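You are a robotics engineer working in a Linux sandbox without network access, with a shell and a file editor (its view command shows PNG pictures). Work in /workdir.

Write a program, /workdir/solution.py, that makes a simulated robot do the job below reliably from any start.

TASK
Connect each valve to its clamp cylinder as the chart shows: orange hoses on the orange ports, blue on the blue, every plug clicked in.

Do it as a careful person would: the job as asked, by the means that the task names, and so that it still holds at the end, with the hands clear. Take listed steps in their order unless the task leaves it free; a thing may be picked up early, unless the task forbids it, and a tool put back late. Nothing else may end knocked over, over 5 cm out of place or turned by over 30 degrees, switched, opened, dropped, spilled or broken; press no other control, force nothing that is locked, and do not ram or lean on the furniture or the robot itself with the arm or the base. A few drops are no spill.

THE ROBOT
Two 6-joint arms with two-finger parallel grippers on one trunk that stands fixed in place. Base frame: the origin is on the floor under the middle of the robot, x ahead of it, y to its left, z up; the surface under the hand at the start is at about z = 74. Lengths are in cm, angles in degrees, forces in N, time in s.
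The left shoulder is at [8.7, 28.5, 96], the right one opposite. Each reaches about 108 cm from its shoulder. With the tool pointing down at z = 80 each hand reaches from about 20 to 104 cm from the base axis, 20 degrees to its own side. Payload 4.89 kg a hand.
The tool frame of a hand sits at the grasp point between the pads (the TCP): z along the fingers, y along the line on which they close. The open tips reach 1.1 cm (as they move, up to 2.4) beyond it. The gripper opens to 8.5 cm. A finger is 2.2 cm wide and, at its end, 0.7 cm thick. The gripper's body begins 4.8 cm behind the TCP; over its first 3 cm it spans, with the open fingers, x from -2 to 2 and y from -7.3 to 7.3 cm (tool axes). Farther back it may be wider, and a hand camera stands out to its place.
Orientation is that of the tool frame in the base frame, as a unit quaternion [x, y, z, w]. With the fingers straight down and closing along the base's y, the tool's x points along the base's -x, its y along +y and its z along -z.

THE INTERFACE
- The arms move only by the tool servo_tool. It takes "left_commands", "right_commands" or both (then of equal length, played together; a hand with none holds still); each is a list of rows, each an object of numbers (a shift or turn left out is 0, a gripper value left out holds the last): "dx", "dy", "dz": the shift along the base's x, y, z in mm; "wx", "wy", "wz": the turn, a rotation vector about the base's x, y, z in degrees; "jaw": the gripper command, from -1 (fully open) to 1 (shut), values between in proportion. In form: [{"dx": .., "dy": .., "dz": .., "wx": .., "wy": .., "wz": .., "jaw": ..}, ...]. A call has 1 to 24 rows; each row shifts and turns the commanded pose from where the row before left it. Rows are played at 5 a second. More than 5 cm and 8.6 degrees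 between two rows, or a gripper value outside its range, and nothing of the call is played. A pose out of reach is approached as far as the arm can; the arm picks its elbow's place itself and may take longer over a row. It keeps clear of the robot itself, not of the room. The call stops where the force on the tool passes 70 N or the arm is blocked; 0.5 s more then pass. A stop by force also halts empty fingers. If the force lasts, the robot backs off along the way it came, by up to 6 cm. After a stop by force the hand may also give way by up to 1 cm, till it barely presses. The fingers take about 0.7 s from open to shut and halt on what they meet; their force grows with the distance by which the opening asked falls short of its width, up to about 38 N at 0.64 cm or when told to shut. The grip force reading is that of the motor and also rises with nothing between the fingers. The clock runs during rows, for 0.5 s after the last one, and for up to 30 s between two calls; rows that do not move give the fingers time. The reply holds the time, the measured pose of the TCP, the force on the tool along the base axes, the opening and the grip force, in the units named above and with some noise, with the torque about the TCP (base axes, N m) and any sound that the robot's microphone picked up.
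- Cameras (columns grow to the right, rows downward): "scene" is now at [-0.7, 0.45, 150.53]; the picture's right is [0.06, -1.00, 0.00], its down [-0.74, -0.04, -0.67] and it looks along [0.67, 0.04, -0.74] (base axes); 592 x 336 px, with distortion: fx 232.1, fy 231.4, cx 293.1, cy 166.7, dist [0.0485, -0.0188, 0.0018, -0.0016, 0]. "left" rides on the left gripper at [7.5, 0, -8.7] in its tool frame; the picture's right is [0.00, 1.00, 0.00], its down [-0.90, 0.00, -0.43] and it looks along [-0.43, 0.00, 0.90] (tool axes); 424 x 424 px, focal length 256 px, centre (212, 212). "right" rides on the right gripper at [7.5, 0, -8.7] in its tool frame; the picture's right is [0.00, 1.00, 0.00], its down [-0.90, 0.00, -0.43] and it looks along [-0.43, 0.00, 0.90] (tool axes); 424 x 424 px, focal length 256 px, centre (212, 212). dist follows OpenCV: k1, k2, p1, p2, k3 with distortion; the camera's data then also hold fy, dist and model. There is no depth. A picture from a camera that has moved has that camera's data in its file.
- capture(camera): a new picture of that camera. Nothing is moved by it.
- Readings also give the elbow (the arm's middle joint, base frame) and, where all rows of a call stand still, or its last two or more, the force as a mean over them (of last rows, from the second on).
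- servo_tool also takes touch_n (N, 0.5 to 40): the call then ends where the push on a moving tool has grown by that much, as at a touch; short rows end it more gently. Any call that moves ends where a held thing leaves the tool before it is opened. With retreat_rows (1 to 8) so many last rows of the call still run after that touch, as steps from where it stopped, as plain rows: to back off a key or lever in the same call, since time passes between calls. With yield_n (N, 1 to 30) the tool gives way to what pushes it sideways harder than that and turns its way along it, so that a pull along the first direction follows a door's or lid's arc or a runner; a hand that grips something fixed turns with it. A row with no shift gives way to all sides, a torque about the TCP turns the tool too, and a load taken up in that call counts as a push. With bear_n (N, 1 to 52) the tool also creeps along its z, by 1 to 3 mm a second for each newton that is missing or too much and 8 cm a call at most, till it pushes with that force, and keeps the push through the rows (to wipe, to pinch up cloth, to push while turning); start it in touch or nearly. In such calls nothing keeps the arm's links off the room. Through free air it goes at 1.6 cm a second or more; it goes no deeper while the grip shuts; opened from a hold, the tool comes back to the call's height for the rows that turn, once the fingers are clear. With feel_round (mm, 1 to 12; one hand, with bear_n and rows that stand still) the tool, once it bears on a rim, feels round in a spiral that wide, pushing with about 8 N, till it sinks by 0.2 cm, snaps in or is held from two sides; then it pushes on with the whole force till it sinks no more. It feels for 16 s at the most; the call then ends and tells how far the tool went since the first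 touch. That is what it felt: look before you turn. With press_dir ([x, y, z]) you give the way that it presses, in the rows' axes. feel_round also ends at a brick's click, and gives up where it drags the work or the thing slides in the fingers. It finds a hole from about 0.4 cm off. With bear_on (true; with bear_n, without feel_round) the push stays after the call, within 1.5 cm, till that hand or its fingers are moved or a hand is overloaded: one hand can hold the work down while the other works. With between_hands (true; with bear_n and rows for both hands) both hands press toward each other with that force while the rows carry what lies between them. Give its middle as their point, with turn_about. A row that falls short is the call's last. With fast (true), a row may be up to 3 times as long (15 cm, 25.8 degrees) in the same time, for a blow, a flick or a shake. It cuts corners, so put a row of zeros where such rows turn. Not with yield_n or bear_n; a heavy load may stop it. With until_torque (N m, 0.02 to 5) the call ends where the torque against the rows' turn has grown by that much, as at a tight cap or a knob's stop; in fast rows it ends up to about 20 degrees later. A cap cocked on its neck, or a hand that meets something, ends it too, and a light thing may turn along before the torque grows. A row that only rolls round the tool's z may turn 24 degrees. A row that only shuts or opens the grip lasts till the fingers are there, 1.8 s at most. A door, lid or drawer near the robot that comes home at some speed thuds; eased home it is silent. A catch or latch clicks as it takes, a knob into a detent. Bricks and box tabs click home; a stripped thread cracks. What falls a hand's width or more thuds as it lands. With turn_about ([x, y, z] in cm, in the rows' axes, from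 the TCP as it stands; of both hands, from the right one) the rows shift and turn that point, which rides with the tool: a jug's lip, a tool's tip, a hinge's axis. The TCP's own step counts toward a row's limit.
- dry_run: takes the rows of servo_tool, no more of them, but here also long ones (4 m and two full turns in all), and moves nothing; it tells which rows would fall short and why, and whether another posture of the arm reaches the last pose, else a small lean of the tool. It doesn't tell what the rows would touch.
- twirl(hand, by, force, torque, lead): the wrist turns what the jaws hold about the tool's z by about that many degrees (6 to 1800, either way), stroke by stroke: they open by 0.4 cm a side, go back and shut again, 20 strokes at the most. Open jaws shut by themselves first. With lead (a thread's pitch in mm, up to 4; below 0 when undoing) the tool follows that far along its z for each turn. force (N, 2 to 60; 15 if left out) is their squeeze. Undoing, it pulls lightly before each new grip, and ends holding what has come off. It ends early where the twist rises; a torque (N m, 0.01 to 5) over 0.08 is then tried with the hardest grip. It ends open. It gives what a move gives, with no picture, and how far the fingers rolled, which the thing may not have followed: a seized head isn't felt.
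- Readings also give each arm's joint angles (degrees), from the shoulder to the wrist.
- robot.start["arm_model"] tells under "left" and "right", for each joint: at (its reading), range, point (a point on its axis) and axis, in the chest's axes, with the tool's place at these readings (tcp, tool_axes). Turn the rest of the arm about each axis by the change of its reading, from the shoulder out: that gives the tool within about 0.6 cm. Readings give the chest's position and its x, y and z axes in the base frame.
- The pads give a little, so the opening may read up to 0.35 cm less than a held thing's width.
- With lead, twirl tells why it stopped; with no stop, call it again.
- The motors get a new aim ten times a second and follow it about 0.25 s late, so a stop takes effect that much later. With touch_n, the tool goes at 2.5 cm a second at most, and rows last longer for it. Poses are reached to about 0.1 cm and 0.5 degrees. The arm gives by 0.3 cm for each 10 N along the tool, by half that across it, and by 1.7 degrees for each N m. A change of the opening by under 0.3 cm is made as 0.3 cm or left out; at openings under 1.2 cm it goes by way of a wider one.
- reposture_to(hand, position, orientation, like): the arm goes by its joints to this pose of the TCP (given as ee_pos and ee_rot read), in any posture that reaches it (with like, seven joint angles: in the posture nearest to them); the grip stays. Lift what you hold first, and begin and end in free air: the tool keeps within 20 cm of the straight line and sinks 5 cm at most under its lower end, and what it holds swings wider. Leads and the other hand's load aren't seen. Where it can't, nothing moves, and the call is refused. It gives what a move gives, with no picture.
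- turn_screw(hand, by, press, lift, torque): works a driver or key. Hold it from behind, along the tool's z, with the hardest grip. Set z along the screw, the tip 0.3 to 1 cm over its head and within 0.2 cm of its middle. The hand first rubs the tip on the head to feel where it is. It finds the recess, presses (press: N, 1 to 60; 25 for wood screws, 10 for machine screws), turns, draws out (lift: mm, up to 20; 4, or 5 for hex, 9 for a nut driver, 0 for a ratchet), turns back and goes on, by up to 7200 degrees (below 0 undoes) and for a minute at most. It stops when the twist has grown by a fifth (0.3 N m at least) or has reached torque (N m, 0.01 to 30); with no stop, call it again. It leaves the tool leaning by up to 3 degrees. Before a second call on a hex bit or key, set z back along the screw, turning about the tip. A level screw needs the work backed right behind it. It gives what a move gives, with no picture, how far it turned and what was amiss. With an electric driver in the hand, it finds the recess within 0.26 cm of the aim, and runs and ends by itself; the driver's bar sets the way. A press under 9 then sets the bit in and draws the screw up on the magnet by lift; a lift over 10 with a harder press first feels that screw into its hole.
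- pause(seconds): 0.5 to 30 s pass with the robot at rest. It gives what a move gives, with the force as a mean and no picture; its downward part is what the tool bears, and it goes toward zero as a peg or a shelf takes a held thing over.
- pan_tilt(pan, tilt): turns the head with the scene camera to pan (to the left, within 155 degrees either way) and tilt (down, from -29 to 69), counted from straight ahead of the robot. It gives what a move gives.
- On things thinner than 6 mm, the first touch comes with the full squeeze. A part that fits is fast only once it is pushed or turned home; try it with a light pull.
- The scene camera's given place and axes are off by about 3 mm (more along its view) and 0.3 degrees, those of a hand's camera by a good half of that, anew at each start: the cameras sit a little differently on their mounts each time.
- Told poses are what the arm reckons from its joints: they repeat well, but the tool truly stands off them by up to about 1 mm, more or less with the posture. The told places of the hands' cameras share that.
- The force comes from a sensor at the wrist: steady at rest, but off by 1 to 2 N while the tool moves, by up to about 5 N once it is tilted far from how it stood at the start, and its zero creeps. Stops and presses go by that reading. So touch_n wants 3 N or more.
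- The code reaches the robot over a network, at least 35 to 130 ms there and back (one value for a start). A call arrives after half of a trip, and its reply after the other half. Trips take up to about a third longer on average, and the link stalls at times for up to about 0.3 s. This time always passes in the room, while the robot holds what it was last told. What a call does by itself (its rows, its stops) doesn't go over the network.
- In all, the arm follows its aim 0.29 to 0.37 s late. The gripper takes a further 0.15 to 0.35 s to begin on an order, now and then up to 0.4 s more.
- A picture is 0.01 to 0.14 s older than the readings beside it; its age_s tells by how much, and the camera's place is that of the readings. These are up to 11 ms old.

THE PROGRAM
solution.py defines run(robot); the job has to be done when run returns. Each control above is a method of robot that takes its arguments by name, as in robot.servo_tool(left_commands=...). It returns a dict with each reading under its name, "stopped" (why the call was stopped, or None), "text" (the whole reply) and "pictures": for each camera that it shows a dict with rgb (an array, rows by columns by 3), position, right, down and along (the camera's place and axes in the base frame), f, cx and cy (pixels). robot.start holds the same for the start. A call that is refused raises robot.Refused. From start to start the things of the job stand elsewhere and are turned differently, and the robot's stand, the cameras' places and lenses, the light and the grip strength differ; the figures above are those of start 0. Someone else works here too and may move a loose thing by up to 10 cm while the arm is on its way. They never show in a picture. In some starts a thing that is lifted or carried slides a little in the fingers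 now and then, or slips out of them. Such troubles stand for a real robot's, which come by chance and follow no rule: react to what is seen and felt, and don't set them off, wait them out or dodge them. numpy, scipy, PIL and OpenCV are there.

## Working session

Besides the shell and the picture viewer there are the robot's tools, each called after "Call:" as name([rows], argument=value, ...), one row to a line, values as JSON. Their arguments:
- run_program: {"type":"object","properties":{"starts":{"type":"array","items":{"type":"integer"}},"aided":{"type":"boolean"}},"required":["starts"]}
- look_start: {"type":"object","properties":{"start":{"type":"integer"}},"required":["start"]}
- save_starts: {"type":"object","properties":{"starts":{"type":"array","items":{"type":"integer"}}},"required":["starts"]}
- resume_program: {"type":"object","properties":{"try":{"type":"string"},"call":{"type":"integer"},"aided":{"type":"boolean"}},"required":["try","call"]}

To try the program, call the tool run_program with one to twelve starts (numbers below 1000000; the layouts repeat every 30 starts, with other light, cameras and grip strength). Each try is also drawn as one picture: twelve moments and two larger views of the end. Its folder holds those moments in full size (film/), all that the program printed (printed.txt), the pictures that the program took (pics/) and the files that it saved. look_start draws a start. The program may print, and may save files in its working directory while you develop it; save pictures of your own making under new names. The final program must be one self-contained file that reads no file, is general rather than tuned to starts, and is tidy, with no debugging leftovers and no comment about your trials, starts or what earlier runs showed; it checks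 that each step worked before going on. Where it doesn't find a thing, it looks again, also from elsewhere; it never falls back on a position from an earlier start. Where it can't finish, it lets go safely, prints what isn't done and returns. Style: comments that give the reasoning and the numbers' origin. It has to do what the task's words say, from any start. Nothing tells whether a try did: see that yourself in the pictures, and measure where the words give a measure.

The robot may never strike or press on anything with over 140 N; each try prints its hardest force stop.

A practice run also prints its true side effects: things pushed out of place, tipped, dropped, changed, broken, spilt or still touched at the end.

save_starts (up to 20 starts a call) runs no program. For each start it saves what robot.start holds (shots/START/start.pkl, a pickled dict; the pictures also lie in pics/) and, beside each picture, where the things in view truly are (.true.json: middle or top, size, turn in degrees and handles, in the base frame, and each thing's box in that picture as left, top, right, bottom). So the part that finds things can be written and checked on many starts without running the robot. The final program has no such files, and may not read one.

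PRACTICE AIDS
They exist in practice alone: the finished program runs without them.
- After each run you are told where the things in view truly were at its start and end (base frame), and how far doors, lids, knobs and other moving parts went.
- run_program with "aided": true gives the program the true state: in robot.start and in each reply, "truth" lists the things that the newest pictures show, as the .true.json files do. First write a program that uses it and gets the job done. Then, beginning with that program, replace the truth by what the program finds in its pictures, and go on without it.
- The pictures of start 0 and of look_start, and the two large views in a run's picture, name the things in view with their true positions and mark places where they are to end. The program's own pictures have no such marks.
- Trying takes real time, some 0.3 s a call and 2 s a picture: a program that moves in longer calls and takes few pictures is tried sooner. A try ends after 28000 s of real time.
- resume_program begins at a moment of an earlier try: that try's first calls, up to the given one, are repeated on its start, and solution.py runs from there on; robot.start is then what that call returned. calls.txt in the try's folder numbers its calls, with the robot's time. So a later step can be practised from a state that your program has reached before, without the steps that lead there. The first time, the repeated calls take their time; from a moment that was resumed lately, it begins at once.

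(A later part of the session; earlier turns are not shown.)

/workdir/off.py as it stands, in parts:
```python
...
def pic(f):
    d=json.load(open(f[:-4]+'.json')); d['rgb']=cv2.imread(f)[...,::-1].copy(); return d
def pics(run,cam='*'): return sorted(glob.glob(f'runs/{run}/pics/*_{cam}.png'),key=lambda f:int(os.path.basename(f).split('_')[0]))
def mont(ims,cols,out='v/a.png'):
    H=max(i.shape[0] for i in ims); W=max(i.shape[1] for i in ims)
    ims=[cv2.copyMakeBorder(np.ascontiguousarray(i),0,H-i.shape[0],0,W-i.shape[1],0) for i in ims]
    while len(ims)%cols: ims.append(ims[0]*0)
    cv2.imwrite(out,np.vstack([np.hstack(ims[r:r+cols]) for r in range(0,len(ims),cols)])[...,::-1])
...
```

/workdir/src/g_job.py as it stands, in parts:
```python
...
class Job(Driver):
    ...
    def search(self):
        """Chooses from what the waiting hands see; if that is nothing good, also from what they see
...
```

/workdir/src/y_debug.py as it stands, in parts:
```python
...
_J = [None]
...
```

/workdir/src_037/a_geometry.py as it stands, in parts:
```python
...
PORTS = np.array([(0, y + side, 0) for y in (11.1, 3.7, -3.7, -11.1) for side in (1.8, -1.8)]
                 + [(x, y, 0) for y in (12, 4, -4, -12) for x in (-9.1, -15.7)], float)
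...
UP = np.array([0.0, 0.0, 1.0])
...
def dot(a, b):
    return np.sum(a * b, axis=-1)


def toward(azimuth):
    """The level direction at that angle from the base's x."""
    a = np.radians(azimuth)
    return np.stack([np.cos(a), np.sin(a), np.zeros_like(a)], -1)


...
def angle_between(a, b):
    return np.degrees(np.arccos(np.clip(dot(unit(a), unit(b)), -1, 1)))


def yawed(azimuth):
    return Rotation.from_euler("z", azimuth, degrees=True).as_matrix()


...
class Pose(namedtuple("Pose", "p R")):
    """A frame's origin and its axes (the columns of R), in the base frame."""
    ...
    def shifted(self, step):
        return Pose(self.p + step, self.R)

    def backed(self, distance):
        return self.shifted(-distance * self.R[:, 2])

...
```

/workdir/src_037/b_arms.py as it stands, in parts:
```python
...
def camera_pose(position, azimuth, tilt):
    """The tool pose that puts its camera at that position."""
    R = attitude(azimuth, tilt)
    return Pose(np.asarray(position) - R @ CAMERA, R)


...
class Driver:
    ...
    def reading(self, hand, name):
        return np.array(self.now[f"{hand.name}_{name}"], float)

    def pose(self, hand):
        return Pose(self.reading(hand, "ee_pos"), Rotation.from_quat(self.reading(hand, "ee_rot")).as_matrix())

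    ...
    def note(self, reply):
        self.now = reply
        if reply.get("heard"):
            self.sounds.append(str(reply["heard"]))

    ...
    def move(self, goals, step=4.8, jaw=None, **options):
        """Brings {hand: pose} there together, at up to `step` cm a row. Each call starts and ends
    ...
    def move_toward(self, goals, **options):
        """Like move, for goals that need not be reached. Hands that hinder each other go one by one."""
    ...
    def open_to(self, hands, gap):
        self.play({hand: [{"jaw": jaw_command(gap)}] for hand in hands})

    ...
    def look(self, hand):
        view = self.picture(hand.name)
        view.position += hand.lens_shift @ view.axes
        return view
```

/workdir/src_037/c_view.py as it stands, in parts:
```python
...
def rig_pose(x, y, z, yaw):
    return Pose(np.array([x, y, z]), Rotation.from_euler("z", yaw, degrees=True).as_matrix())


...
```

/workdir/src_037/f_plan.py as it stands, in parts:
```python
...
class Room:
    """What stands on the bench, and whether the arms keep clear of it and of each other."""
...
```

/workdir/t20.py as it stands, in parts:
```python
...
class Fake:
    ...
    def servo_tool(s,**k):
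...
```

View /workdir/runs/037_start68/film.png

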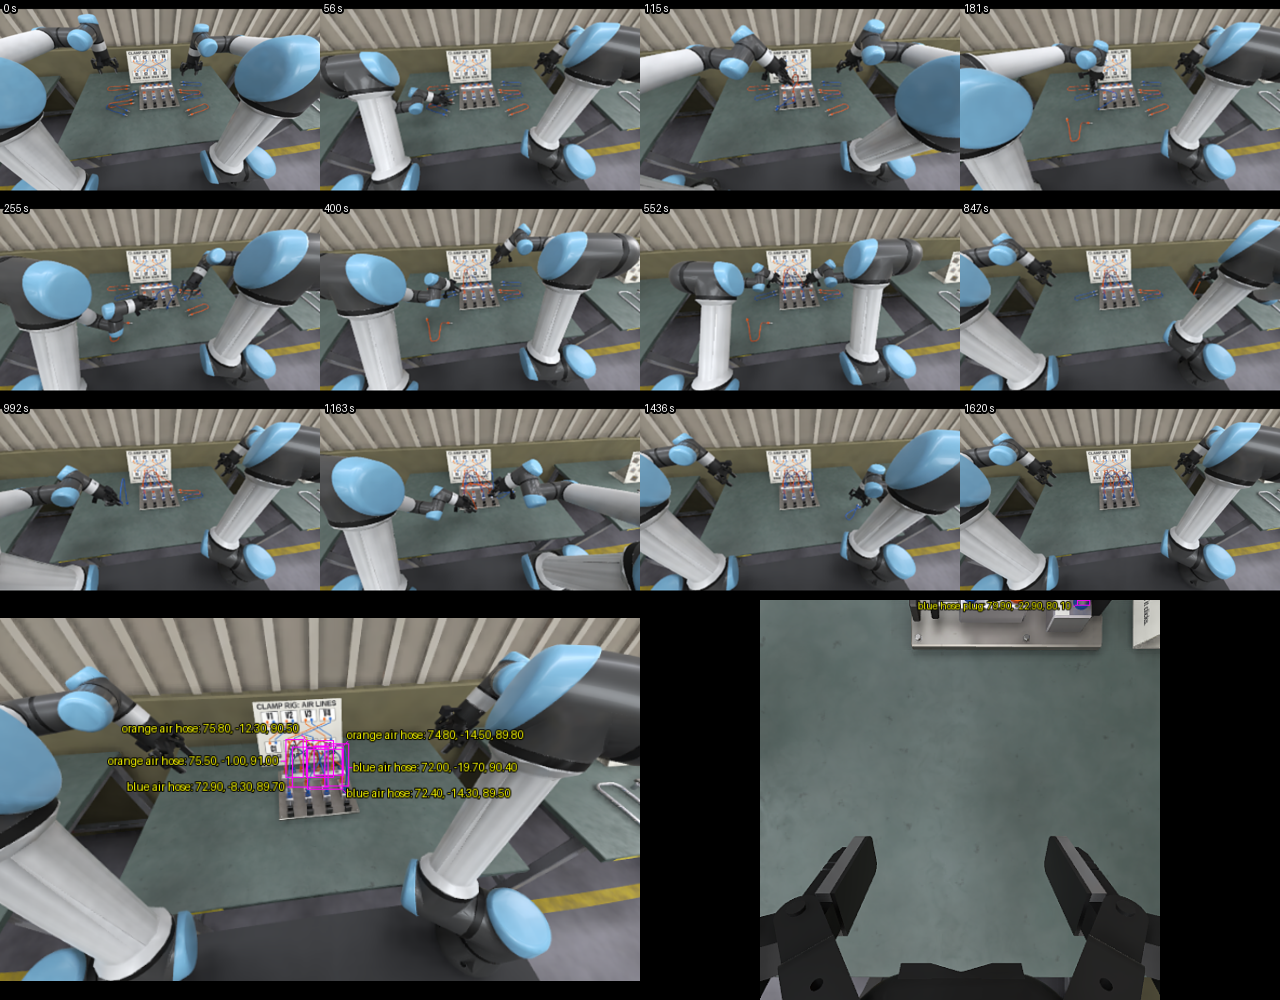

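```bash
cd /workdir; cat mkres.py; cat src/z_resume.py; cat build.sh; cat off.py; cat ed.py; ls runs | tail -20; awk '$1>=700 && $1<=762' runs/037_start68/log.txt | cut -c1-260
```

```text
# mkres.py RUN TIME NHOSES -> src/z_resume.py ; prints the call number
from off import *
import pickle
from solution import *
run,t,n=sys.argv[1],float(sys.argv[2]),int(sys.argv[3]); s=int(run.split('start')[1])
calls=[l.split() for l in open(f'runs/{run}/calls.txt') if l.split()[0].rstrip(':').isdigit()]
call=[c for c in calls if float(c[1])<=t+.05 and 'servo' in ' '.join(c)][-1]; print(call[:4])
st=pickle.load(open(f'shots/{s}/start.pkl','rb')) if os.path.exists(f'shots/{s}') else None
sh={};rigs=[]
for h in('right','left'):
    v=View(pic(pics(run,h)[1])); k=finger_skew(v); v.position-=k*v.axes[0]; r=fit_rig(v,spot_rig(v),.5,1,(5,3,2))[0]; sh[h]=[float(-k),0,float(r.p[2]-79)]; rigs.append(np.r_[r.p[:2],79,azimuth_of(r.R[:,0])])
rig=np.mean(rigs,0); links,m=read_chart(View(pic(pics(run,'left')[2])),rig_pose(*rig))
seated=set(); last=None
for l in open(f'runs/{run}/log.txt'):
    w=l.split()
    try:
        if float(w[0])>t: break
    except Exception: continue
    if w[1]=='connect': cur=set()
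    if w[1]=='plug_in' and len(w)>3: last=int(w[3][1:].split(',')[0])
    if w[1]=='SEAT':
        cur.add(last)
        if len(cur)==2: seated|=cur
print(sorted(seated),rig,sh)
open('src/z_resume.py','w').write(f'''
false=False
_ST={json.dumps({k:st[k] for k in ("arm_model","chest position")})}
def run(robot):
    global _LIMIT
    _LIMIT=robot.start["time_s"]+700
    robot.start.update(robot.pause(seconds=0.5)); robot.start.update(_ST)
    j=Job(robot); _J[0]=j
    j.room=Room(rig_pose(*{rig.tolist()})); j.room.chart=({m}-21,{m}+21); j.order=Order(j.room,j.hands,{tuple(map(int,links))}); j.room.seated={seated or 'set()'}
    for h in j.hands: h.lens_shift=np.array({sh}[h.name])
    goal=len(j.done())+{n}; s0=j.step
    def step():
        if len(j.done())>=goal and goal<8: raise _Stop("enough")
        s0()
    j.step=step
    try: j.work()
    except Exception as e: _log(_tb.format_exc()); print("EXC",repr(e))
    print("done",len(j.done()))
''')

false=False
_ST={"arm_model": {"left": {"at": [-2.26, 5.63, 0.0, 102.78, 108.41, 89.97, -2.22], "range": [[-170.0, 170.0], [-95.0, 112.0], [0.0, 0.0], [2.0, 164.0], [-66.0, 273.0], [-170.0, 170.0], [-175.0, 175.0]], "point": [[6.0, 42.0, 0.0], [6.54, 28.21, 0.0], [6.54, 28.21, 0.0], [10.19, 41.46, 42.3], [47.36, 42.93, 29.92], [47.86, 30.24, 29.92], [57.85, 30.63, 19.92]], "axis": [[0.0, 0.0, -1.0], [-0.0394, 0.9992, 0.0], [0.0, 0.0, 0.0], [-0.0394, 0.9992, 0.0], [0.0394, -0.9992, 0.0], [0.9992, 0.0394, 0.0002], [-0.0002, 0.0005, 1.0]], "slides": [false, false, false, false, false, false, false], "tcp": [57.85, 30.62, 5.72], "tool_axes": [[-1.0, -0.0007, -0.0002], [-0.0007, 1.0, -0.0005], [0.0002, -0.0005, -1.0]]}, "right": {"at": [8.76, 13.48, 0.0, 81.84, 95.32, 90.02, 8.79], "range": [[-170.0, 170.0], [-95.0, 112.0], [0.0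, 0.0], [2.0, 164.0], [-66.0, 273.0], [-170.0, 170.0], [-175.0, 175.0]], "point": [[6.0, -42.0, 0.0], [3.9, -28.36, 0.0], [3.9, -28.36, 0.0], [15.69, -39.8, 41.33], [54.26, -33.85, 37.69], [52.33, -21.3, 37.69], [62.21, -19.78, 27.69]], "axis": [[0.0, 0.0, 1.0], [-0.1524, 0.9883, 0.0], [0.0, 0.0, 0.0], [-0.1524, 0.9883, 0.0], [0.1524, -0.9883, 0.0], [-0.9883, -0.1524, 0.0], [0.0, -0.0004, -1.0]], "slides": [false, false, false, false, false, false, false], "tcp": [62.21, -19.79, 13.49], "tool_axes": [[-1.0, 0.0005, 0.0], [0.0005, 1.0, -0.0004], [0.0, -0.0004, -1.0]]}}, "chest position": [-0.01, 0.01, 96.0]}
def run(robot):
    global _LIMIT
    _LIMIT=robot.start["time_s"]+1100
    robot.start.update(robot.pause(seconds=0.5)); robot.start.update(_ST)
    j=Job(robot); _J[0]=j
    j.room=Room(rig_pose(*[89.86252061640975, 0.015119721942747771, 79.0, 0.04917577545126307])); j.room.chart=(3.8125-21,3.8125+21); j.order=Order(j.room,j.hands,(2, 0, 3, 1)); j.room.seated={0, 1, 2, 3, 8, 9, 12, 13}
    for h in j.hands: h.lens_shift=np.array({'right': [-0.12804677203268455, 0, 0.015070439552332004], 'left': [0.19683619339653308, 0, 0.4750569372692013]}[h.name])
    goal=len(j.done())+3; s0=j.step
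    def step():
        if len(j.done())>=goal and goal<8: raise _Stop("enough")
        s0()
    j.step=step
    try: j.work()
    except Exception as e: _log(_tb.format_exc()); print("EXC",repr(e))
    print("done",len(j.done()))
#!/bin/sh
cd /workdir; cat src/[a-h]_*.py $1 > solution.py
import json,glob,cv2,numpy as np,importlib,sys,os,re
np.set_printoptions(precision=2,suppress=True,linewidth=170)
def pic(f):
    d=json.load(open(f[:-4]+'.json')); d['rgb']=cv2.imread(f)[...,::-1].copy(); return d
def pics(run,cam='*'): return sorted(glob.glob(f'runs/{run}/pics/*_{cam}.png'),key=lambda f:int(os.path.basename(f).split('_')[0]))
def mont(ims,cols,out='v/a.png'):
    H=max(i.shape[0] for i in ims); W=max(i.shape[1] for i in ims)
    ims=[cv2.copyMakeBorder(np.ascontiguousarray(i),0,H-i.shape[0],0,W-i.shape[1],0) for i in ims]
    while len(ims)%cols: ims.append(ims[0]*0)
    cv2.imwrite(out,np.vstack([np.hstack(ims[r:r+cols]) for r in range(0,len(ims),cols)])[...,::-1])
S=[29,7,16,12,27,9,8,6,3,15,25,10]
RIG=np.round(np.load('rigs.npy')[:,:2]/5)*5
def overlay(so,v,c,q,half=60,k=4):
    m=v.project(q.centre).round().astype(int); im=cv2.getRectSubPix(v.rgb.astype(np.uint8),(2*half+1,2*half+1),(float(m[0]),float(m[1]))); im=cv2.resize(im,None,fx=k,fy=k,interpolation=cv2.INTER_CUBIC)
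    for p in list(v.project(so.sleeve_outline(q,c,v)[1]))+[v.project(q.tip)]:
        cv2.circle(im,tuple(((p-m+half+.5)*k-.5).round().astype(int).tolist()),1,(0,255,0),-1)
    return im
def pics_at(run,t0,t1=None):
    t1=t0+.6 if t1 is None else t1
    caps=[l.split() for l in open(f'runs/{run}/calls.txt') if 'capture' in l]
    fs=pics(run)
    fs=fs[len(fs)-len(caps):]
    return [f for f,c in zip(fs,caps) if t0-.6<=float(c[1])<=t1]
def sub(f,a,b):
    s=open(f).read(); assert s.count(a)==1,(f,a,s.count(a)); open(f,'w').write(s.replace(a,b))
def between(f,a,b,new):
    s=open(f).read(); i=s.index(a); k=s.index(b,i); open(f,'w').write(s[:i]+new+s[k:])
A,ARM,C,D,B,F,G=['src/'+n+'.py' for n in 'a_geometry b_arms c_view d_vision e_bench f_plan g_job'.split()]
035_start58
035_start59
036_start49
036_start51
036_start53
036_start54
036_start58
036_start59
037_start60
037_start61
037_start63
037_start64
037_start65
037_start66
037_start67
037_start68
037_start69
037_start70
037_start73
037_start74
 705.3    play left {'touch_n': 5} | None |  F [ 1.5  0.8 -2.3] tcp [51.68 34.07 76.49]
 706.8   grip left Plug[-0.6  0.   1.9][ 0.59 -0.    0.81] gap 1.61 42N off [ 0.04 -0.03  0.07] axis [ 0.59  0.8  -0.01]
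 719.6 hand_over 
 719.6 plan_hand_over 
 719.6   -> ((90,360,270,0.12),[1],Plug[50.62 -9.97 86.  ][-0.16  0.   -0.99])
 722.1 take 
 739.2    play right {'touch_n': 5} | None |  F [-0.6 -0.8 -0.7] tcp [ 50.82 -12.61  87.79]
 740.7   grip right Plug[-0.14 -0.    1.67][0.64 0.   0.77] gap 1.63 43N off [ 1.11 -1.66  0.78] axis [ 0.66 -0.16 -0.74]
 740.7 connect 
 751.3   hover left F [1.9 1.4 0. ] 
 751.3   hover right F [ 0.  -0.4 -0.1] 
 751.3 plug_in 
 751.3 plug_in left (14,165,0) port off [-0.02 -0.07 -0.12]
 756.6    play left {'touch_n': 19} | stopped in row 16 (left hand) touch |  F [2.5 1.8 1.2] tip [ -8.97 -12.04  -0.87]
 759.7    play left {'touch_n': 30} | stopped in row 12 (left hand) touch | snap F [3.1 2.  0.8] tip [ -8.99 -12.02  -1.37]
 760.9    play left {'bear_n': 18, 'press_dir': [0, 0, -1]} | None |  F [ 4.4  5.1 15.5] tip [ -8.99 -12.01  -1.37]
 761.8   SEAT left slant36 [-0.12 -0.09 -1.26]
 761.8 plug_in 
 761.8 plug_in right (4,285,0) port off [0.04 0.02 0.05]
```

```bash
cd /workdir; cat > solution.py <<'EOF'
import numpy as np
from scipy.spatial.transform import Rotation as Ro
def run(robot):
    r=robot.pause(seconds=0.5)
    def sh(r,t): print(t,[ (h, r[h+'_ee_pos'], r[h+'_wrist_force'], r[h+'_torque'], r[h+'_finger_gap']) for h in('right',)], r.get('heard'), r.get('stopped'))
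    sh(r,'start')
    for c in('right','left','scene'): robot.capture(camera=c)
    z=Ro.from_quat(r['right_ee_rot']).as_matrix()[:,2]
    zl=Ro.from_quat(r['left_ee_rot']).as_matrix()[:,2]
    r=robot.servo_tool(left_commands=[dict(dx=-10*zl[0],dy=-10*zl[1],dz=-10*zl[2])]*10)
    robot.capture(camera='left')
    for k in range(7):
        r=robot.servo_tool(right_commands=[dict(dx=-2.5*z[0],dy=-2.5*z[1],dz=-2.5*z[2])]*2+[{}]*2)
        sh(r,k)
        if k in(2,4,6): robot.capture(camera='right'); robot.capture(camera='left')
EOF
```

```text
(no output)
```

Call:
resume_program(try="037_start68", call=408)

```text
start 68: the program ran to its end; ended at 788 s after 19 calls; force stops 0; side effects: orange hose is still touched; picture: runs/038_start68/film.png
truly, at the start (base frame, cm): orange air hose middle [51.0, -43.3, 74.4]; orange hose plug middle [45.5, -33.4, 74.8], turned 17.0 degrees; orange hose plug middle [49.9, -32.1, 74.8], turned 17.0 degrees; blue air hose middle [59.2, 27.1, 74.7]; blue hose plug middle [51.9, 18.6, 74.8], turned 151.0 degrees; blue hose plug middle [55.5, 16.6, 74.9], turned 148.0 degrees; orange air hose middle [62.4, 24.0, 76.2]; orange hose plug middle [62.9, 13.2, 74.8], turned -164.0 degrees; orange hose plug middle [66.8, 14.0, 75.0], turned 115.0 degrees; blue air hose middle [64.7, -43.7, 74.6]; blue hose plug middle [61.6, -32.8, 74.8], turned 6.0 degrees; blue hose plug middle [64.3, -32.9, 74.9], turned 16.0 degrees; orange air hose middle [70.2, -42.1, 74.7]; orange hose plug middle [71.0, -31.3, 74.8], turned -17.0 degrees; orange hose plug middle [74.1, -31.5, 74.8], turned -10.0 degrees; blue air hose middle [72.6, 21.3, 74.4]
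truly, at the end (base frame, cm): orange air hose middle [75.5, -1.1, 91.0]; orange hose plug middle [79.9, -4.5, 80.1], turned 165.0 degrees; blue air hose middle [71.7, -6.8, 89.9]; blue hose plug middle [64.2, -14.0, 80.1], turned -165.0 degrees; orange air hose middle [78.8, -18.5, 90.0]; orange hose plug middle [80.0, -12.0, 80.2], turned -6.0 degrees; orange hose plug middle [70.9, -22.0, 80.2], turned 75.0 degrees; blue air hose middle [64.8, -43.7, 74.6]; blue hose plug middle [61.6, -32.9, 74.8], turned 7.0 degrees; blue hose plug middle [64.3, -33.0, 74.9], turned 16.0 degrees; orange air hose middle [70.2, -42.1, 74.7]; orange hose plug middle [71.0, -31.3, 74.8], turned -17.0 degrees; orange hose plug middle [74.1, -31.5, 74.8], turned -10.0 degrees; blue hose plug middle [73.0, 10.0, 74.8], turned -167.0 degrees; orange air hose middle [76.5, -6.3, 90.1]; orange hose plug middle [70.8, -14.0, 80.1], turned 82.0 degrees
start [('right', [80.25, -13.12, 81.95], [0.1, -0.4, 0.3], [0.03, -0.03, 0.01], 2.69)] None None
0 [('right', [80.32, -13.32, 81.95], [0.3, -0.3, -0.4], [0.09, 0.02, 0.02], 2.69)] None None
1 [('right', [80.37, -13.68, 82.37], [-0.1, 0.2, -0.3], [0.02, -0.03, -0.03], 2.69)] None None
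2 [('right', [80.52, -13.98, 82.72], [-0.3, 0.1, -0.9], [0.04, -0.03, -0.04], 2.69)] None None
3 [('right', [80.56, -14.21, 83.08], [-0.4, 0.5, -1.4], [0.03, -0.05, 0.0], 2.69)] None None
4 [('right', [80.61, -14.52, 83.37], [-1.2, 1.0, -3.5], [0.05, -0.06, 0.0], 2.69)] None None
5 [('right', [80.64, -14.77, 83.62], [-2.7, 2.3, -5.8], [-0.01, -0.17, -0.04], 2.69)] None None
6 [('right', [80.63, -14.99, 83.86], [-3.4, 3.5, -8.4], [-0.05, -0.16, 0.01], 2.69)] None None
```

```bash
cd /workdir; python -c "
from off import *
fs=pics('038_start68'); print(fs)
fs=[f for f in fs if 'scene' not in f][-9:]
mont([pic(f)['rgb'] for f in fs],3)
"
```

```text
['runs/038_start68/pics/457_right.png', 'runs/038_start68/pics/458_left.png', 'runs/038_start68/pics/459_scene.png', 'runs/038_start68/pics/461_left.png', 'runs/038_start68/pics/465_right.png', 'runs/038_start68/pics/466_left.png', 'runs/038_start68/pics/469_right.png', 'runs/038_start68/pics/470_left.png', 'runs/038_start68/pics/473_right.png', 'runs/038_start68/pics/474_left.png']
```

View /workdir/v/a.png

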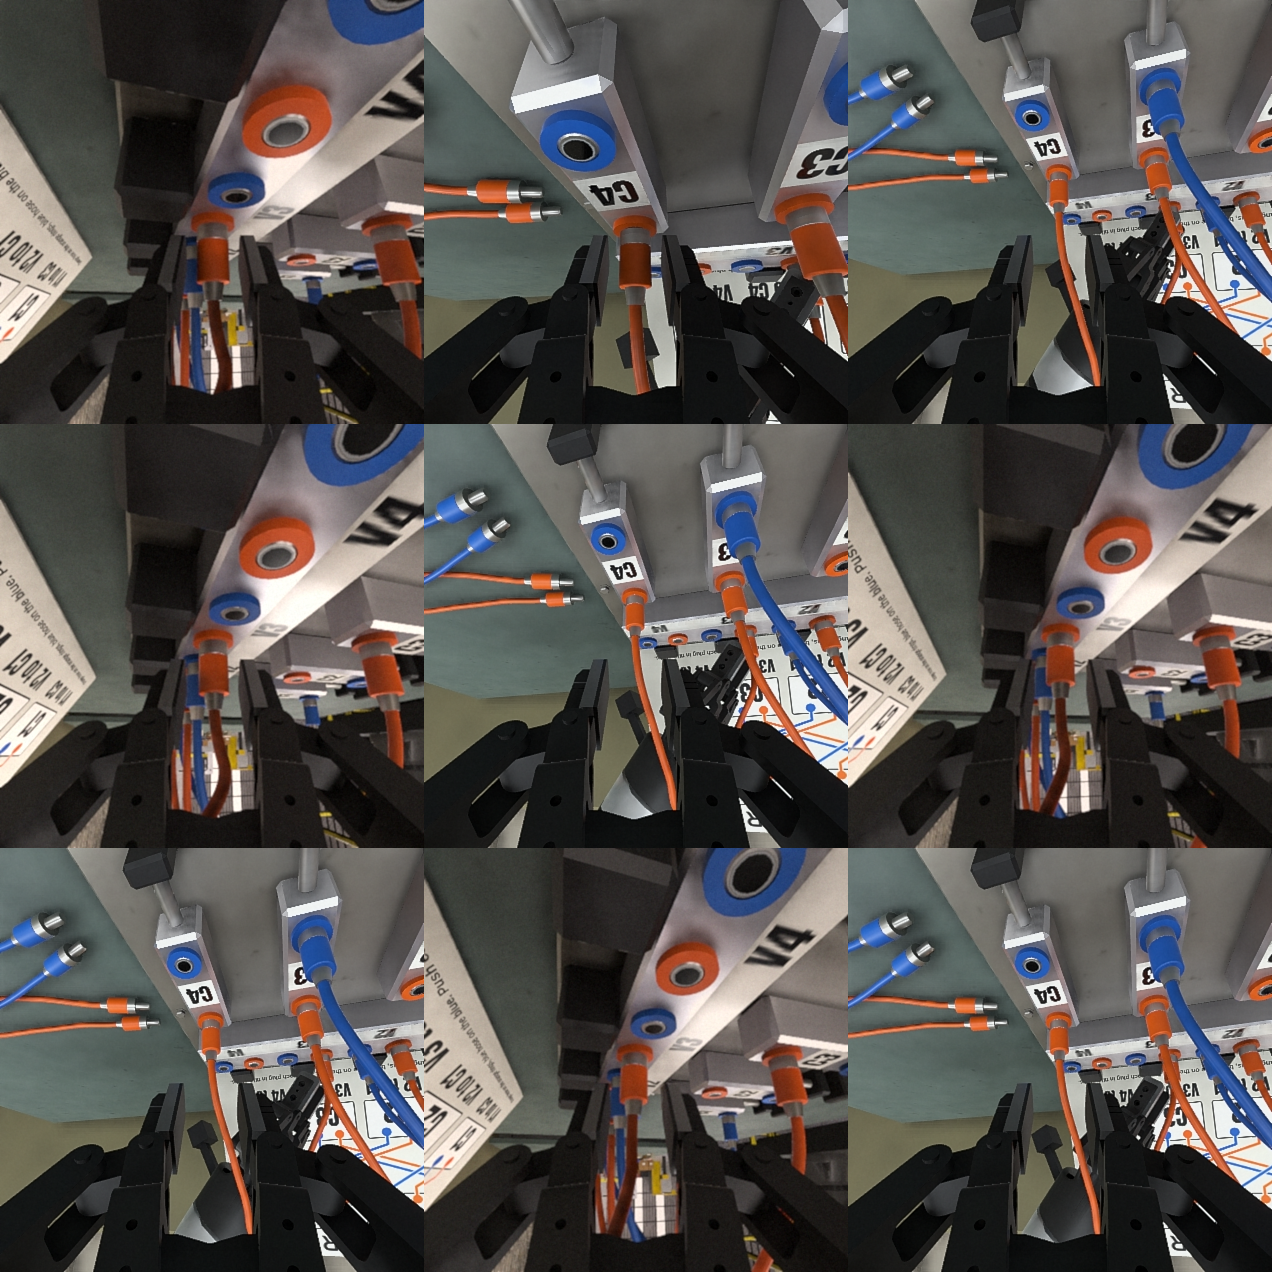

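```bash
cd /workdir; cat > src/z_dbg.py <<'EOF'

import pickle
def run(robot):
    robot.start.update(robot.pause(seconds=0.5)); robot.start.update(_ST)
    j=Job(robot); _J[0]=j
    j.room=Room(rig_pose(80,-10,79,0))
    L,R=j.left,j.right
    def sh(t): print(t,j.pose(R).p,j.reading(R,'wrist_force'),j.reading(R,'torque'),j.sounds)
    j.move({L:j.pose(L).backed(22)},step=2)
    def views():
        for az in (185,150):
            c=j.pose(R).backed(4).p
            j.move({L:camera_pose(c+24*toward(az)+14*UP,az,45)})
            j.look(L)
    views()
    j.move_toward({R:j.pose(R).backed(3.2)},step=0.5); sh('b')
    views()
    j.move_toward({R:j.pose(R).backed(-1.5)},step=0.5); sh('in')
    j.open_to([R],5); sh('open'); j.look(L)
    for k in range(8):
        j.move_toward({R:j.pose(R).backed(1)},step=0.5); sh(k)
        if np.linalg.norm(j.reading(R,'wrist_force'))>12: break
    views()
EOF
ls shots | tr '\n' ' '
```

```text
0 1 10 11 12 13 14 15 16 17 18 19 2 20 21 22 23 24 25 26 27 28 29 3 38 4 5 6 7 8 9 
```

Call:
save_starts(starts=[68])

```text
shots/68: start.pkl, pics/000_scene.true.json, pics/000_right.true.json, pics/000_left.true.json
```

```bash
cd /workdir; python - <<'EOF'
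import pickle,json
st=pickle.load(open('shots/68/start.pkl','rb'))
open('src/z_st68.py','w').write('\nfalse=False\n_ST='+json.dumps({k:st[k] for k in ("arm_model","chest position")})+'\n')
EOF
./build.sh "src/y_debug.py src/z_st68.py src/z_dbg.py"; python -c "import solution"
```

```text
(no output)
```

Call:
resume_program(try="037_start68", call=408)

```text
start 68: the program crashed; ended at 778 s after 2 calls; force stops 0; side effects: orange hose is still touched; picture: runs/040_start68/film.png
truly, at the start (base frame, cm): orange air hose middle [51.0, -43.3, 74.4]; orange hose plug middle [45.5, -33.4, 74.8], turned 17.0 degrees; orange hose plug middle [49.9, -32.1, 74.8], turned 17.0 degrees; blue air hose middle [59.2, 27.1, 74.7]; blue hose plug middle [51.9, 18.6, 74.8], turned 151.0 degrees; blue hose plug middle [55.5, 16.6, 74.9], turned 148.0 degrees; orange air hose middle [62.4, 24.0, 76.2]; orange hose plug middle [62.9, 13.2, 74.8], turned -164.0 degrees; orange hose plug middle [66.8, 14.0, 75.0], turned 115.0 degrees; blue air hose middle [64.7, -43.7, 74.6]; blue hose plug middle [61.6, -32.8, 74.8], turned 6.0 degrees; blue hose plug middle [64.3, -32.9, 74.9], turned 16.0 degrees; orange air hose middle [70.2, -42.1, 74.7]; orange hose plug middle [71.0, -31.3, 74.8], turned -17.0 degrees; orange hose plug middle [74.1, -31.5, 74.8], turned -10.0 degrees; blue air hose middle [72.6, 21.3, 74.4]
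truly, at the end (base frame, cm): orange air hose middle [75.5, -1.1, 91.0]; orange hose plug middle [79.9, -4.5, 80.1], turned 165.0 degrees; blue air hose middle [71.7, -6.8, 89.9]; blue hose plug middle [64.2, -14.0, 80.1], turned -165.0 degrees; orange air hose middle [78.4, -18.1, 89.8]; orange hose plug middle [79.9, -11.9, 80.1], turned -5.0 degrees; orange hose plug middle [70.9, -22.0, 80.2], turned 75.0 degrees; blue air hose middle [64.8, -43.7, 74.6]; blue hose plug middle [61.6, -32.9, 74.8], turned 7.0 degrees; blue hose plug middle [64.3, -33.0, 74.9], turned 16.0 degrees; orange air hose middle [70.2, -42.1, 74.7]; orange hose plug middle [71.0, -31.3, 74.8], turned -17.0 degrees; orange hose plug middle [74.1, -31.5, 74.8], turned -10.0 degrees; blue air hose middle [72.6, 21.3, 74.4]; blue hose plug middle [73.0, 10.0, 74.8], turned -167.0 degrees; blue hose plug middle [77.4, 11.1, 74.8], turned -166.0 degrees
Traceback (most recent call last):
  File "solution.py", line 1766, in run
    j.move({L:j.pose(L).backed(22)},step=2)
    ~~~~~~^^^^^^^^^^^^^^^^^^^^^^^^^^^^^^^^^
  File "solution.py", line 1715, in _mv
    try: return _mv0(self, goals, *a, **k)
                ~~~~^^^^^^^^^^^^^^^^^^^^^^
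  File "solution.py", line 351, in move
    raise Blocked(f"a move ended early: {stopped or 'out of reach'}")
<run_path>.Blocked: a move ended early: out of reach
```

```bash
cd /workdir; tail -5 runs/040_start68/log.txt | cut -c1-900; sed -i 's/j.move({L:j.pose(L).backed(22)},step=2)/j.move_toward({L:j.pose(L).backed(14)},step=2); j.move_toward({L:j.pose(L).shifted(8*UP)})/; s/j.move({L:camera_pose/j.move_toward({L:camera_pose/' src/z_dbg.py; ./build.sh "src/y_debug.py src/z_st68.py src/z_dbg.py"
```

```text
 778.0   BLOCKED {'left': [-1.5, 0.4, 2.1]} time_s: 778.0 left_ee_pos: [58.23, -18.53, 97.42] left_ee_rot: [0.124, 0.941, -0.043, 0.311] left_wrist_force: [2.0, 1.7, -0.4] left_torque: [-0.19, 0.22, -0.17] left_finger_gap: 2.69 left_grip_force: 0.0 left_joint angles: [44.7, 35.3, 0.0, 84.1, 152.3, 107.0, 24.6] left_elbow: [23.0, 24.21, 130.7] left hand out of reach, appro
```

Call:
resume_program(try="037_start68", call=408)

```text
start 68: the program ran to its end; ended at 799 s after 21 calls; force stops 0; side effects: orange hose is still touched; picture: runs/041_start68/film.png
truly, at the start (base frame, cm): orange air hose middle [51.0, -43.3, 74.4]; orange hose plug middle [45.5, -33.4, 74.8], turned 17.0 degrees; orange hose plug middle [49.9, -32.1, 74.8], turned 17.0 degrees; blue air hose middle [59.2, 27.1, 74.7]; blue hose plug middle [51.9, 18.6, 74.8], turned 151.0 degrees; blue hose plug middle [55.5, 16.6, 74.9], turned 148.0 degrees; orange air hose middle [62.4, 24.0, 76.2]; orange hose plug middle [62.9, 13.2, 74.8], turned -164.0 degrees; orange hose plug middle [66.8, 14.0, 75.0], turned 115.0 degrees; blue air hose middle [64.7, -43.7, 74.6]; blue hose plug middle [61.6, -32.8, 74.8], turned 6.0 degrees; blue hose plug middle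 [64.3, -32.9, 74.9], turned 16.0 degrees; orange air hose middle [70.2, -42.1, 74.7]; orange hose plug middle [71.0, -31.3, 74.8], turned -17.0 degrees; orange hose plug middle [74.1, -31.5, 74.8], turned -10.0 degrees; blue air hose middle [72.6, 21.3, 74.4]
truly, at the end (base frame, cm): orange air hose middle [75.5, -1.1, 91.0]; orange hose plug middle [79.9, -4.5, 80.1], turned 165.0 degrees; orange hose plug middle [70.8, 2.0, 80.1], turned 134.0 degrees; blue air hose middle [71.7, -6.8, 89.9]; blue hose plug middle [79.9, -0.7, 80.1], turned -137.0 degrees; orange air hose middle [78.7, -18.7, 90.1]; orange hose plug middle [80.0, -12.0, 80.2], turned -6.0 degrees; orange hose plug middle [70.9, -22.0, 80.2], turned 75.0 degrees; blue air hose middle [64.8, -43.7, 74.6]; blue hose plug middle [61.6, -32.9, 74.8], turned 7.0 degrees; blue hose plug middle [64.3, -33.0, 74.9], turned 16.0 degrees; orange air hose middle [70.2, -42.1, 74.7]; orange hose plug middle [71.0, -31.3, 74.8], turned -17.0 degrees; orange hose plug middle [74.1, -31.5, 74.8], turned -10.0 degrees; blue air hose middle [72.6, 21.3, 74.4]; blue hose plug middle [73.0, 10.0, 74.8], turned -167.0 degrees
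b [ 80.67 -14.89  83.69] [-3.   2.6 -6.8] [-0.03 -0.17  0.  ] []
in [ 80.58 -14.1   82.88] [ 0.1 -0.5  0.3] [ 0.06 -0.02 -0.01] []
open [ 80.57 -14.1   82.87] [ 0.3 -0.4  0.1] [ 0.05 -0.01  0.  ] []
0 [ 80.63 -14.68  83.47] [-1.8  1.1 -4.1] [ 0.06 -0.12 -0.02] []
1 [ 80.69 -15.07  83.89] [ -4.5   4.1 -11.1] [-0.01 -0.29 -0.05] []
```

```bash
cd /workdir; python -c "
from off import *
fs=pics('041_start68'); print(fs)
mont([cv2.resize(pic(f)['rgb'][40:340,62:362],None,fx=1.5,fy=1.5,interpolation=cv2.INTER_CUBIC) for f in fs[:6]],3)
"
```

```text
['runs/041_start68/pics/461_left.png', 'runs/041_start68/pics/463_left.png', 'runs/041_start68/pics/466_left.png', 'runs/041_start68/pics/468_left.png', 'runs/041_start68/pics/471_left.png', 'runs/041_start68/pics/475_left.png', 'runs/041_start68/pics/477_left.png']
```

View /workdir/v/a.png

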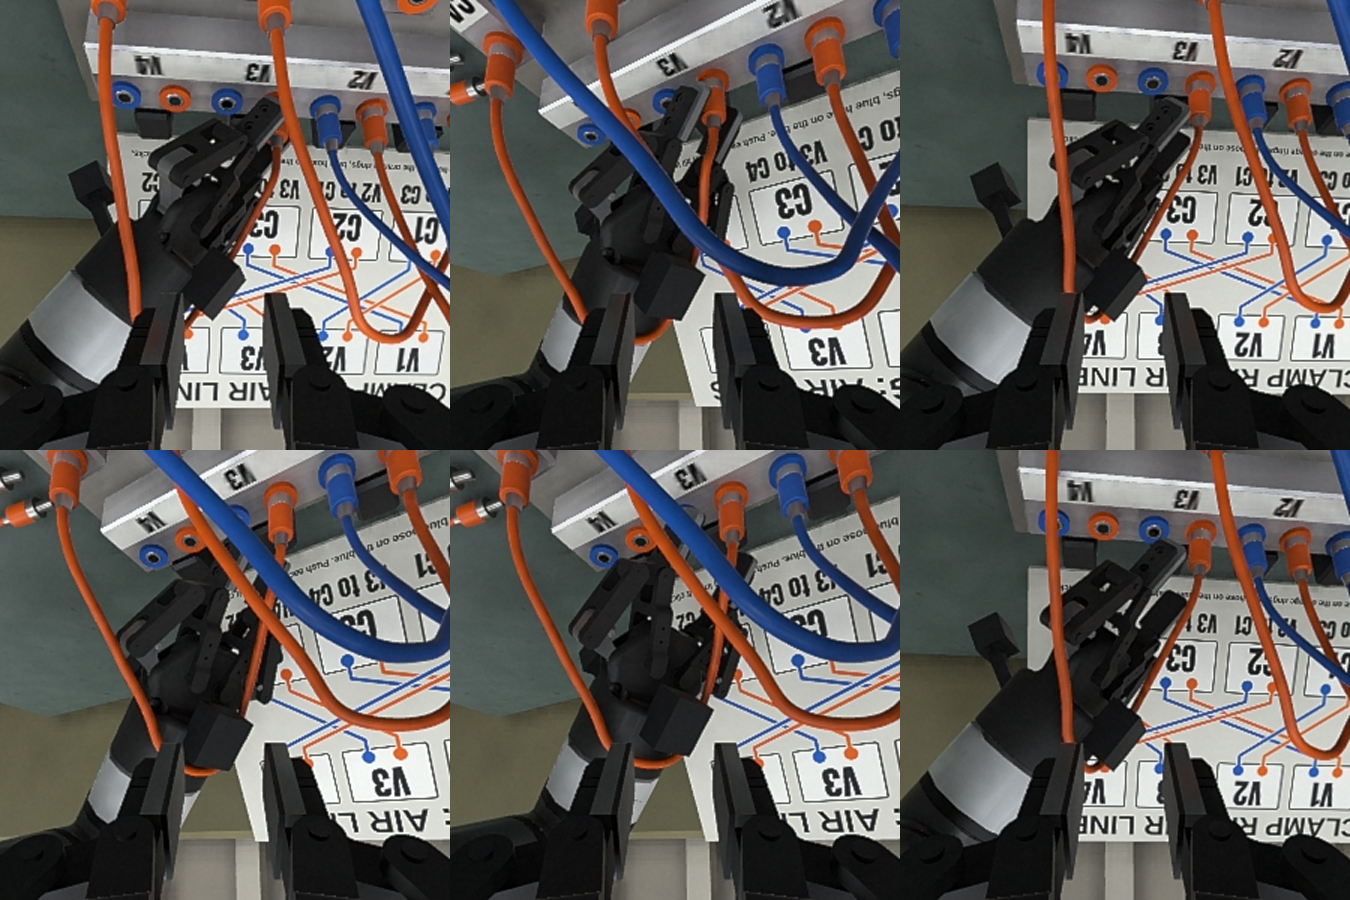

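```bash
cd /workdir; cat > src/z_dbg.py <<'EOF'

def run(robot):
    robot.start.update(robot.pause(seconds=0.5)); robot.start.update(_ST)
    j=Job(robot); _J[0]=j
    j.room=Room(rig_pose(80,-10,79,0))
    L,R=j.left,j.right
    def sh(t): print(t,j.pose(R).p,j.reading(R,'wrist_force'),j.reading(R,'torque'),'tz %.2f'%dot(j.reading(R,'torque'),j.pose(R).R[:,2]),j.sounds,j.now['stopped'] and j.now['stopped'][:30])
    j.move_toward({L:j.pose(L).backed(14)},step=2); j.move_toward({L:j.pose(L).shifted(8*UP)})
    c=j.pose(R).backed(6).p
    j.move_toward({L:camera_pose(c+24*toward(185)+14*UP,185,45)})
    goal=j.pose(R).backed(18)
    for k in range(5):
        try:
            j.move({R:Pose(goal.p,j.pose(R).R)},step=2,touch_n=10); sh('free'); j.look(L); break
        except Blocked: sh('snag')
        j.note(robot.pause(seconds=0.5)); sh('rest')
        j.look(L)
        p=j.pose(R)
        j.move_toward({R:Pose(p.p,p.R@yawed(-22))},step=0.5); sh('rolled')
EOF
./build.sh "src/y_debug.py src/z_st68.py src/z_dbg.py"
```

```text
(no output)
```

Call:
resume_program(try="037_start68", call=408)

```text
start 68: the program ran to its end; ended at 806 s after 22 calls; force stops 0; side effects: none; picture: runs/042_start68/film.png
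truly, at the start (base frame, cm): orange air hose middle [51.0, -43.3, 74.4]; orange hose plug middle [45.5, -33.4, 74.8], turned 17.0 degrees; orange hose plug middle [49.9, -32.1, 74.8], turned 17.0 degrees; blue air hose middle [59.2, 27.1, 74.7]; blue hose plug middle [51.9, 18.6, 74.8], turned 151.0 degrees; blue hose plug middle [55.5, 16.6, 74.9], turned 148.0 degrees; orange air hose middle [62.4, 24.0, 76.2]; orange hose plug middle [62.9, 13.2, 74.8], turned -164.0 degrees; orange hose plug middle [66.8, 14.0, 75.0], turned 115.0 degrees; blue air hose middle [64.7, -43.7, 74.6]; blue hose plug middle [61.6, -32.8, 74.8], turned 6.0 degrees; blue hose plug middle [64.3, -32.9, 74.9], turned 16.0 degrees; orange air hose middle [70.2, -42.1, 74.7]; orange hose plug middle [71.0, -31.3, 74.8], turned -17.0 degrees; orange hose plug middle [74.1, -31.5, 74.8], turned -10.0 degrees; blue air hose middle [72.6, 21.3, 74.4]
truly, at the end (base frame, cm): orange air hose middle [75.5, -1.1, 91.0]; orange hose plug middle [79.9, -4.5, 80.1], turned 165.0 degrees; orange hose plug middle [70.8, 2.0, 80.1], turned 134.0 degrees; blue air hose middle [71.7, -6.8, 89.9]; blue hose plug middle [79.9, -0.7, 80.1], turned -137.0 degrees; orange air hose middle [77.3, -18.4, 90.4]; orange hose plug middle [79.8, -12.0, 80.3], turned -4.0 degrees; orange hose plug middle [70.8, -21.9, 80.2], turned 72.0 degrees; blue air hose middle [64.8, -43.7, 74.6]; blue hose plug middle [61.6, -32.9, 74.8], turned 7.0 degrees; blue hose plug middle [64.3, -33.0, 74.9], turned 16.0 degrees; orange air hose middle [70.2, -42.1, 74.7]; orange hose plug middle [71.0, -31.3, 74.8], turned -17.0 degrees; orange hose plug middle [74.1, -31.5, 74.8], turned -10.0 degrees; blue air hose middle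 [72.6, 21.3, 74.4]; blue hose plug middle [73.0, 10.0, 74.8], turned -167.0 degrees
snag [ 80.66 -14.99  83.79] [-1.8  1.2 -3.4] [ 0.01 -0.15 -0.02] tz -0.08 [] stopped in row 5 (right hand):
rest [ 80.73 -14.93  83.82] [-2.4  1.4 -4.2] [ 0.04 -0.21 -0.08] tz -0.08 [] None
rolled [ 80.78 -14.99  83.96] [ 0.   0.7 -1.2] [-0.02 -0.02  0.01] tz -0.02 [] None
snag [ 80.83 -15.43  84.39] [-1.4  2.3 -5.1] [-0.03 -0.12 -0.04] tz -0.04 [] stopped in row 3 (right hand):
rest [ 80.89 -15.36  84.38] [-1.1  1.7 -4.9] [ 0.01 -0.1  -0.02] tz -0.05 [] None
rolled [ 80.97 -15.38  84.53] [-0.1  0.8 -1.5] [ 0.01 -0.05 -0.02] tz -0.02 [] None
snag [ 80.94 -15.78  84.8 ] [-0.2  2.3 -4.4] [-0.07 -0.05 -0.02] tz -0.00 [] stopped in row 3 (right hand):
rest [ 80.96 -15.68  84.87] [-0.4  1.9 -5. ] [ 0.02 -0.1  -0.05] tz -0.03 [] None
rolled [ 81.06 -15.59  85.04] [ 0.8 -0.4 -0.2] [0.07 0.06 0.03] tz 0.00 [] None
snag [ 81.38 -17.13  86.43] [-0.8 -0.6 -6.9] [ 0.13 -0.57  0.02] tz -0.24 [] stopped in row 13 (right hand)
rest [ 81.42 -17.07  86.42] [-0.9 -2.  -8.8] [ 0.34 -0.74  0.12] tz -0.31 [] None
rolled [ 81.37 -17.12  86.65] [-0.2 -0.2 -1.3] [ 0.11 -0.08 -0.06] tz 0.05 [] None
free [ 83.34 -24.28  95.72] [-0.2 -0.4 -1.3] [ 0.13 -0.09 -0.02] tz 0.03 [] None
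```

```bash
cd /workdir; python -c "
from off import *
fs=pics('042_start68'); print(fs)
mont([cv2.resize(pic(f)['rgb'][40:340,62:362],None,fx=1.5,fy=1.5,interpolation=cv2.INTER_CUBIC) for f in fs[:6]],3)
"
```

```text
['runs/042_start68/pics/463_left.png', 'runs/042_start68/pics/467_left.png', 'runs/042_start68/pics/471_left.png', 'runs/042_start68/pics/475_left.png', 'runs/042_start68/pics/478_left.png']
```

View /workdir/v/a.png

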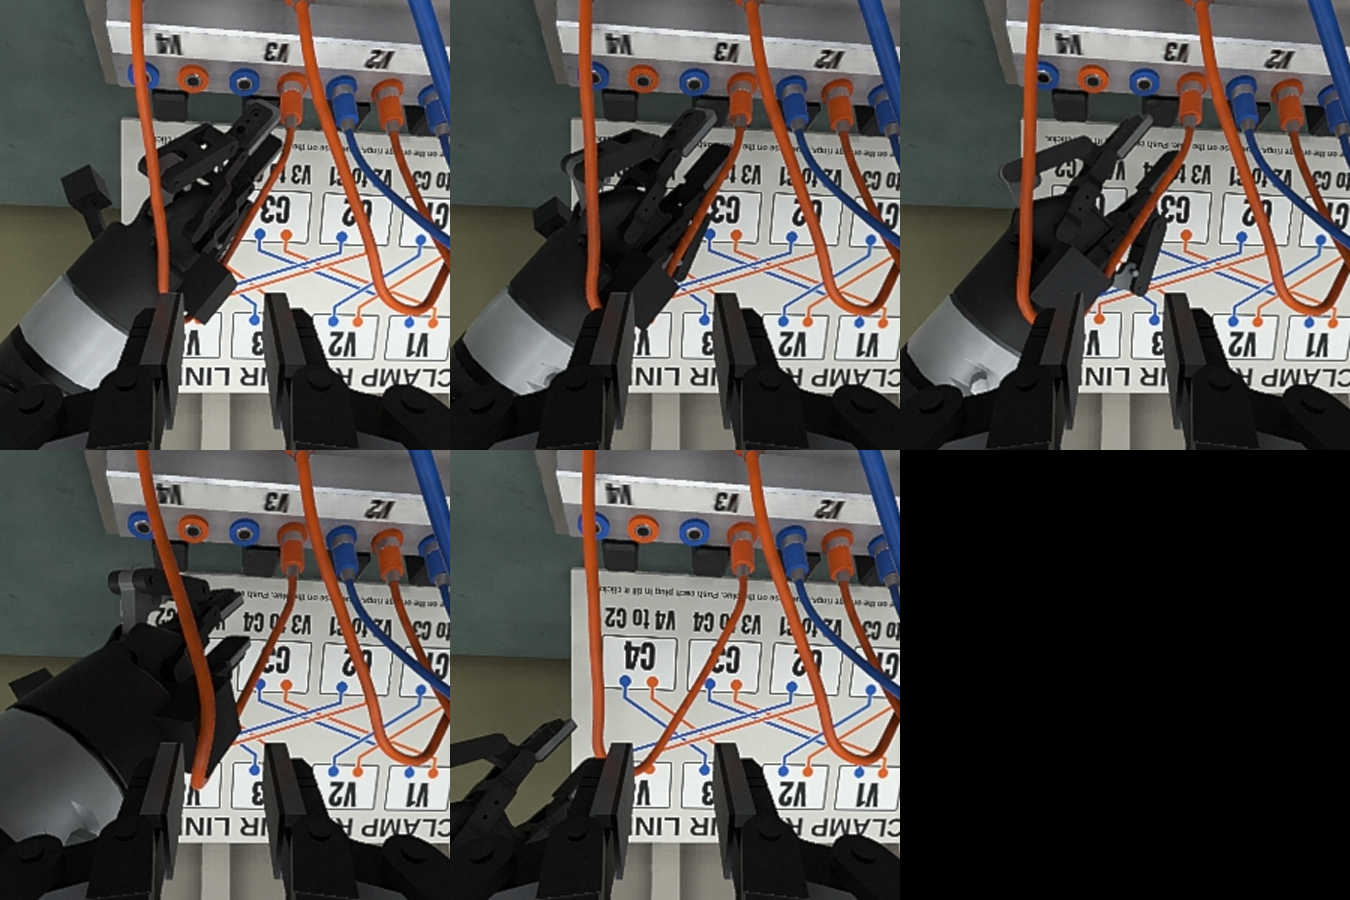

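```bash
cd /workdir; cat > t35.py <<'EOF'
from off import *
from solution import *
import collections
links=(2,0,3,1); ports=[(k, 8 + 2 * links[k // 2] + k % 2) for k in range(8)]
far={a:b for p in ports for a,b in (p,p[::-1])}
C=collections.Counter()
for f in sorted(glob.glob('runs/03[57]_start*/log.txt')):
    for l in open(f):
        m=re.search(r'plug_in (\w+) \((\d+),(\d+),(\d+)\)',l)
        if m:
            p,le=int(m[2]),int(m[3]); a=angle_between(PORTS[far[p]]-PORTS[p],toward(le))
            C[(int(a),m[1],p,le)]+=1
print(sum(C.values()))
for k in sorted(C):
    if k[0]<85: print(k,C[k])
EOF
python t35.py; grep -c BLOCKED runs/03[57]_start*/log.txt | tr '\n' ' '; grep -h -B1 BLOCKED runs/03[57]_start*/log.txt | cut -c1-150
```

```text
393
(42, 'right', 4, 270) 7
(57, 'right', 4, 285) 16
(67, 'right', 5, 270) 7
(72, 'right', 4, 300) 3
(77, 'right', 3, 225) 18
(80, 'right', 2, 225) 19
(82, 'right', 5, 285) 17
runs/035_start32/log.txt:0 runs/035_start41/log.txt:1 runs/035_start42/log.txt:0 runs/035_start49/log.txt:0 runs/035_start50/log.txt:0 runs/035_start51/log.txt:0 runs/035_start52/log.txt:0 runs/035_start53/log.txt:0 runs/035_start54/log.txt:0 runs/035_start56/log.txt:0 runs/035_start58/log.txt:0 runs/035_start59/log.txt:0 runs/037_start60/log.txt:0 runs/037_start61/log.txt:0 runs/037_start63/log.txt:0 runs/037_start64/log.txt:0 runs/037_start65/log.txt:0 runs/037_start66/log.txt:0 runs/037_start67/log.txt:0 runs/037_start68/log.txt:3 runs/037_start69/log.txt:0 runs/037_start70/log.txt:0 runs/037_start73/log.txt:0 runs/037_start74/log.txt:0  498.0 recover 
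 499.8   BLOCKED {'left': [-0.0, 0.0, 1.4]} time_s: 499.8 left_ee_pos: [70.28, -6.93, 82.99] left_ee_rot: [0.126, 0.93, -0.045, 0.341] left_wrist_forc
--
 771.8 let_go 
 775.1   BLOCKED {'left': [0.1, -0.1, 0.0], 'right': [0.2, -0.3, 0.9]} time_s: 775.1 left_ee_pos: [67.03, -20.9, 85.12] left_ee_rot: [0.124, 0.941, -0
--
 778.9    play right {} | stopped in row 6 (right hand): the force on the tool passed its limit at 88 N (the readings are from after the stop); the co
 778.9   BLOCKED {'left': [-5.3, 1.4, 7.2], 'right': [2.3, -7.1, 9.9]} time_s: 778.9 left_ee_pos: [65.59, -20.5, 87.58] left_ee_rot: [0.123, 0.942, -0
--
1210.5 recover 
1212.3   BLOCKED {'right': [0.0, -0.1, 1.3]} time_s: 1212.3 left_ee_pos: [69.6, -6.03, 85.74] left_ee_rot: [-0.001, 0.941, 0.0, 0.338] left_wrist_forc
```

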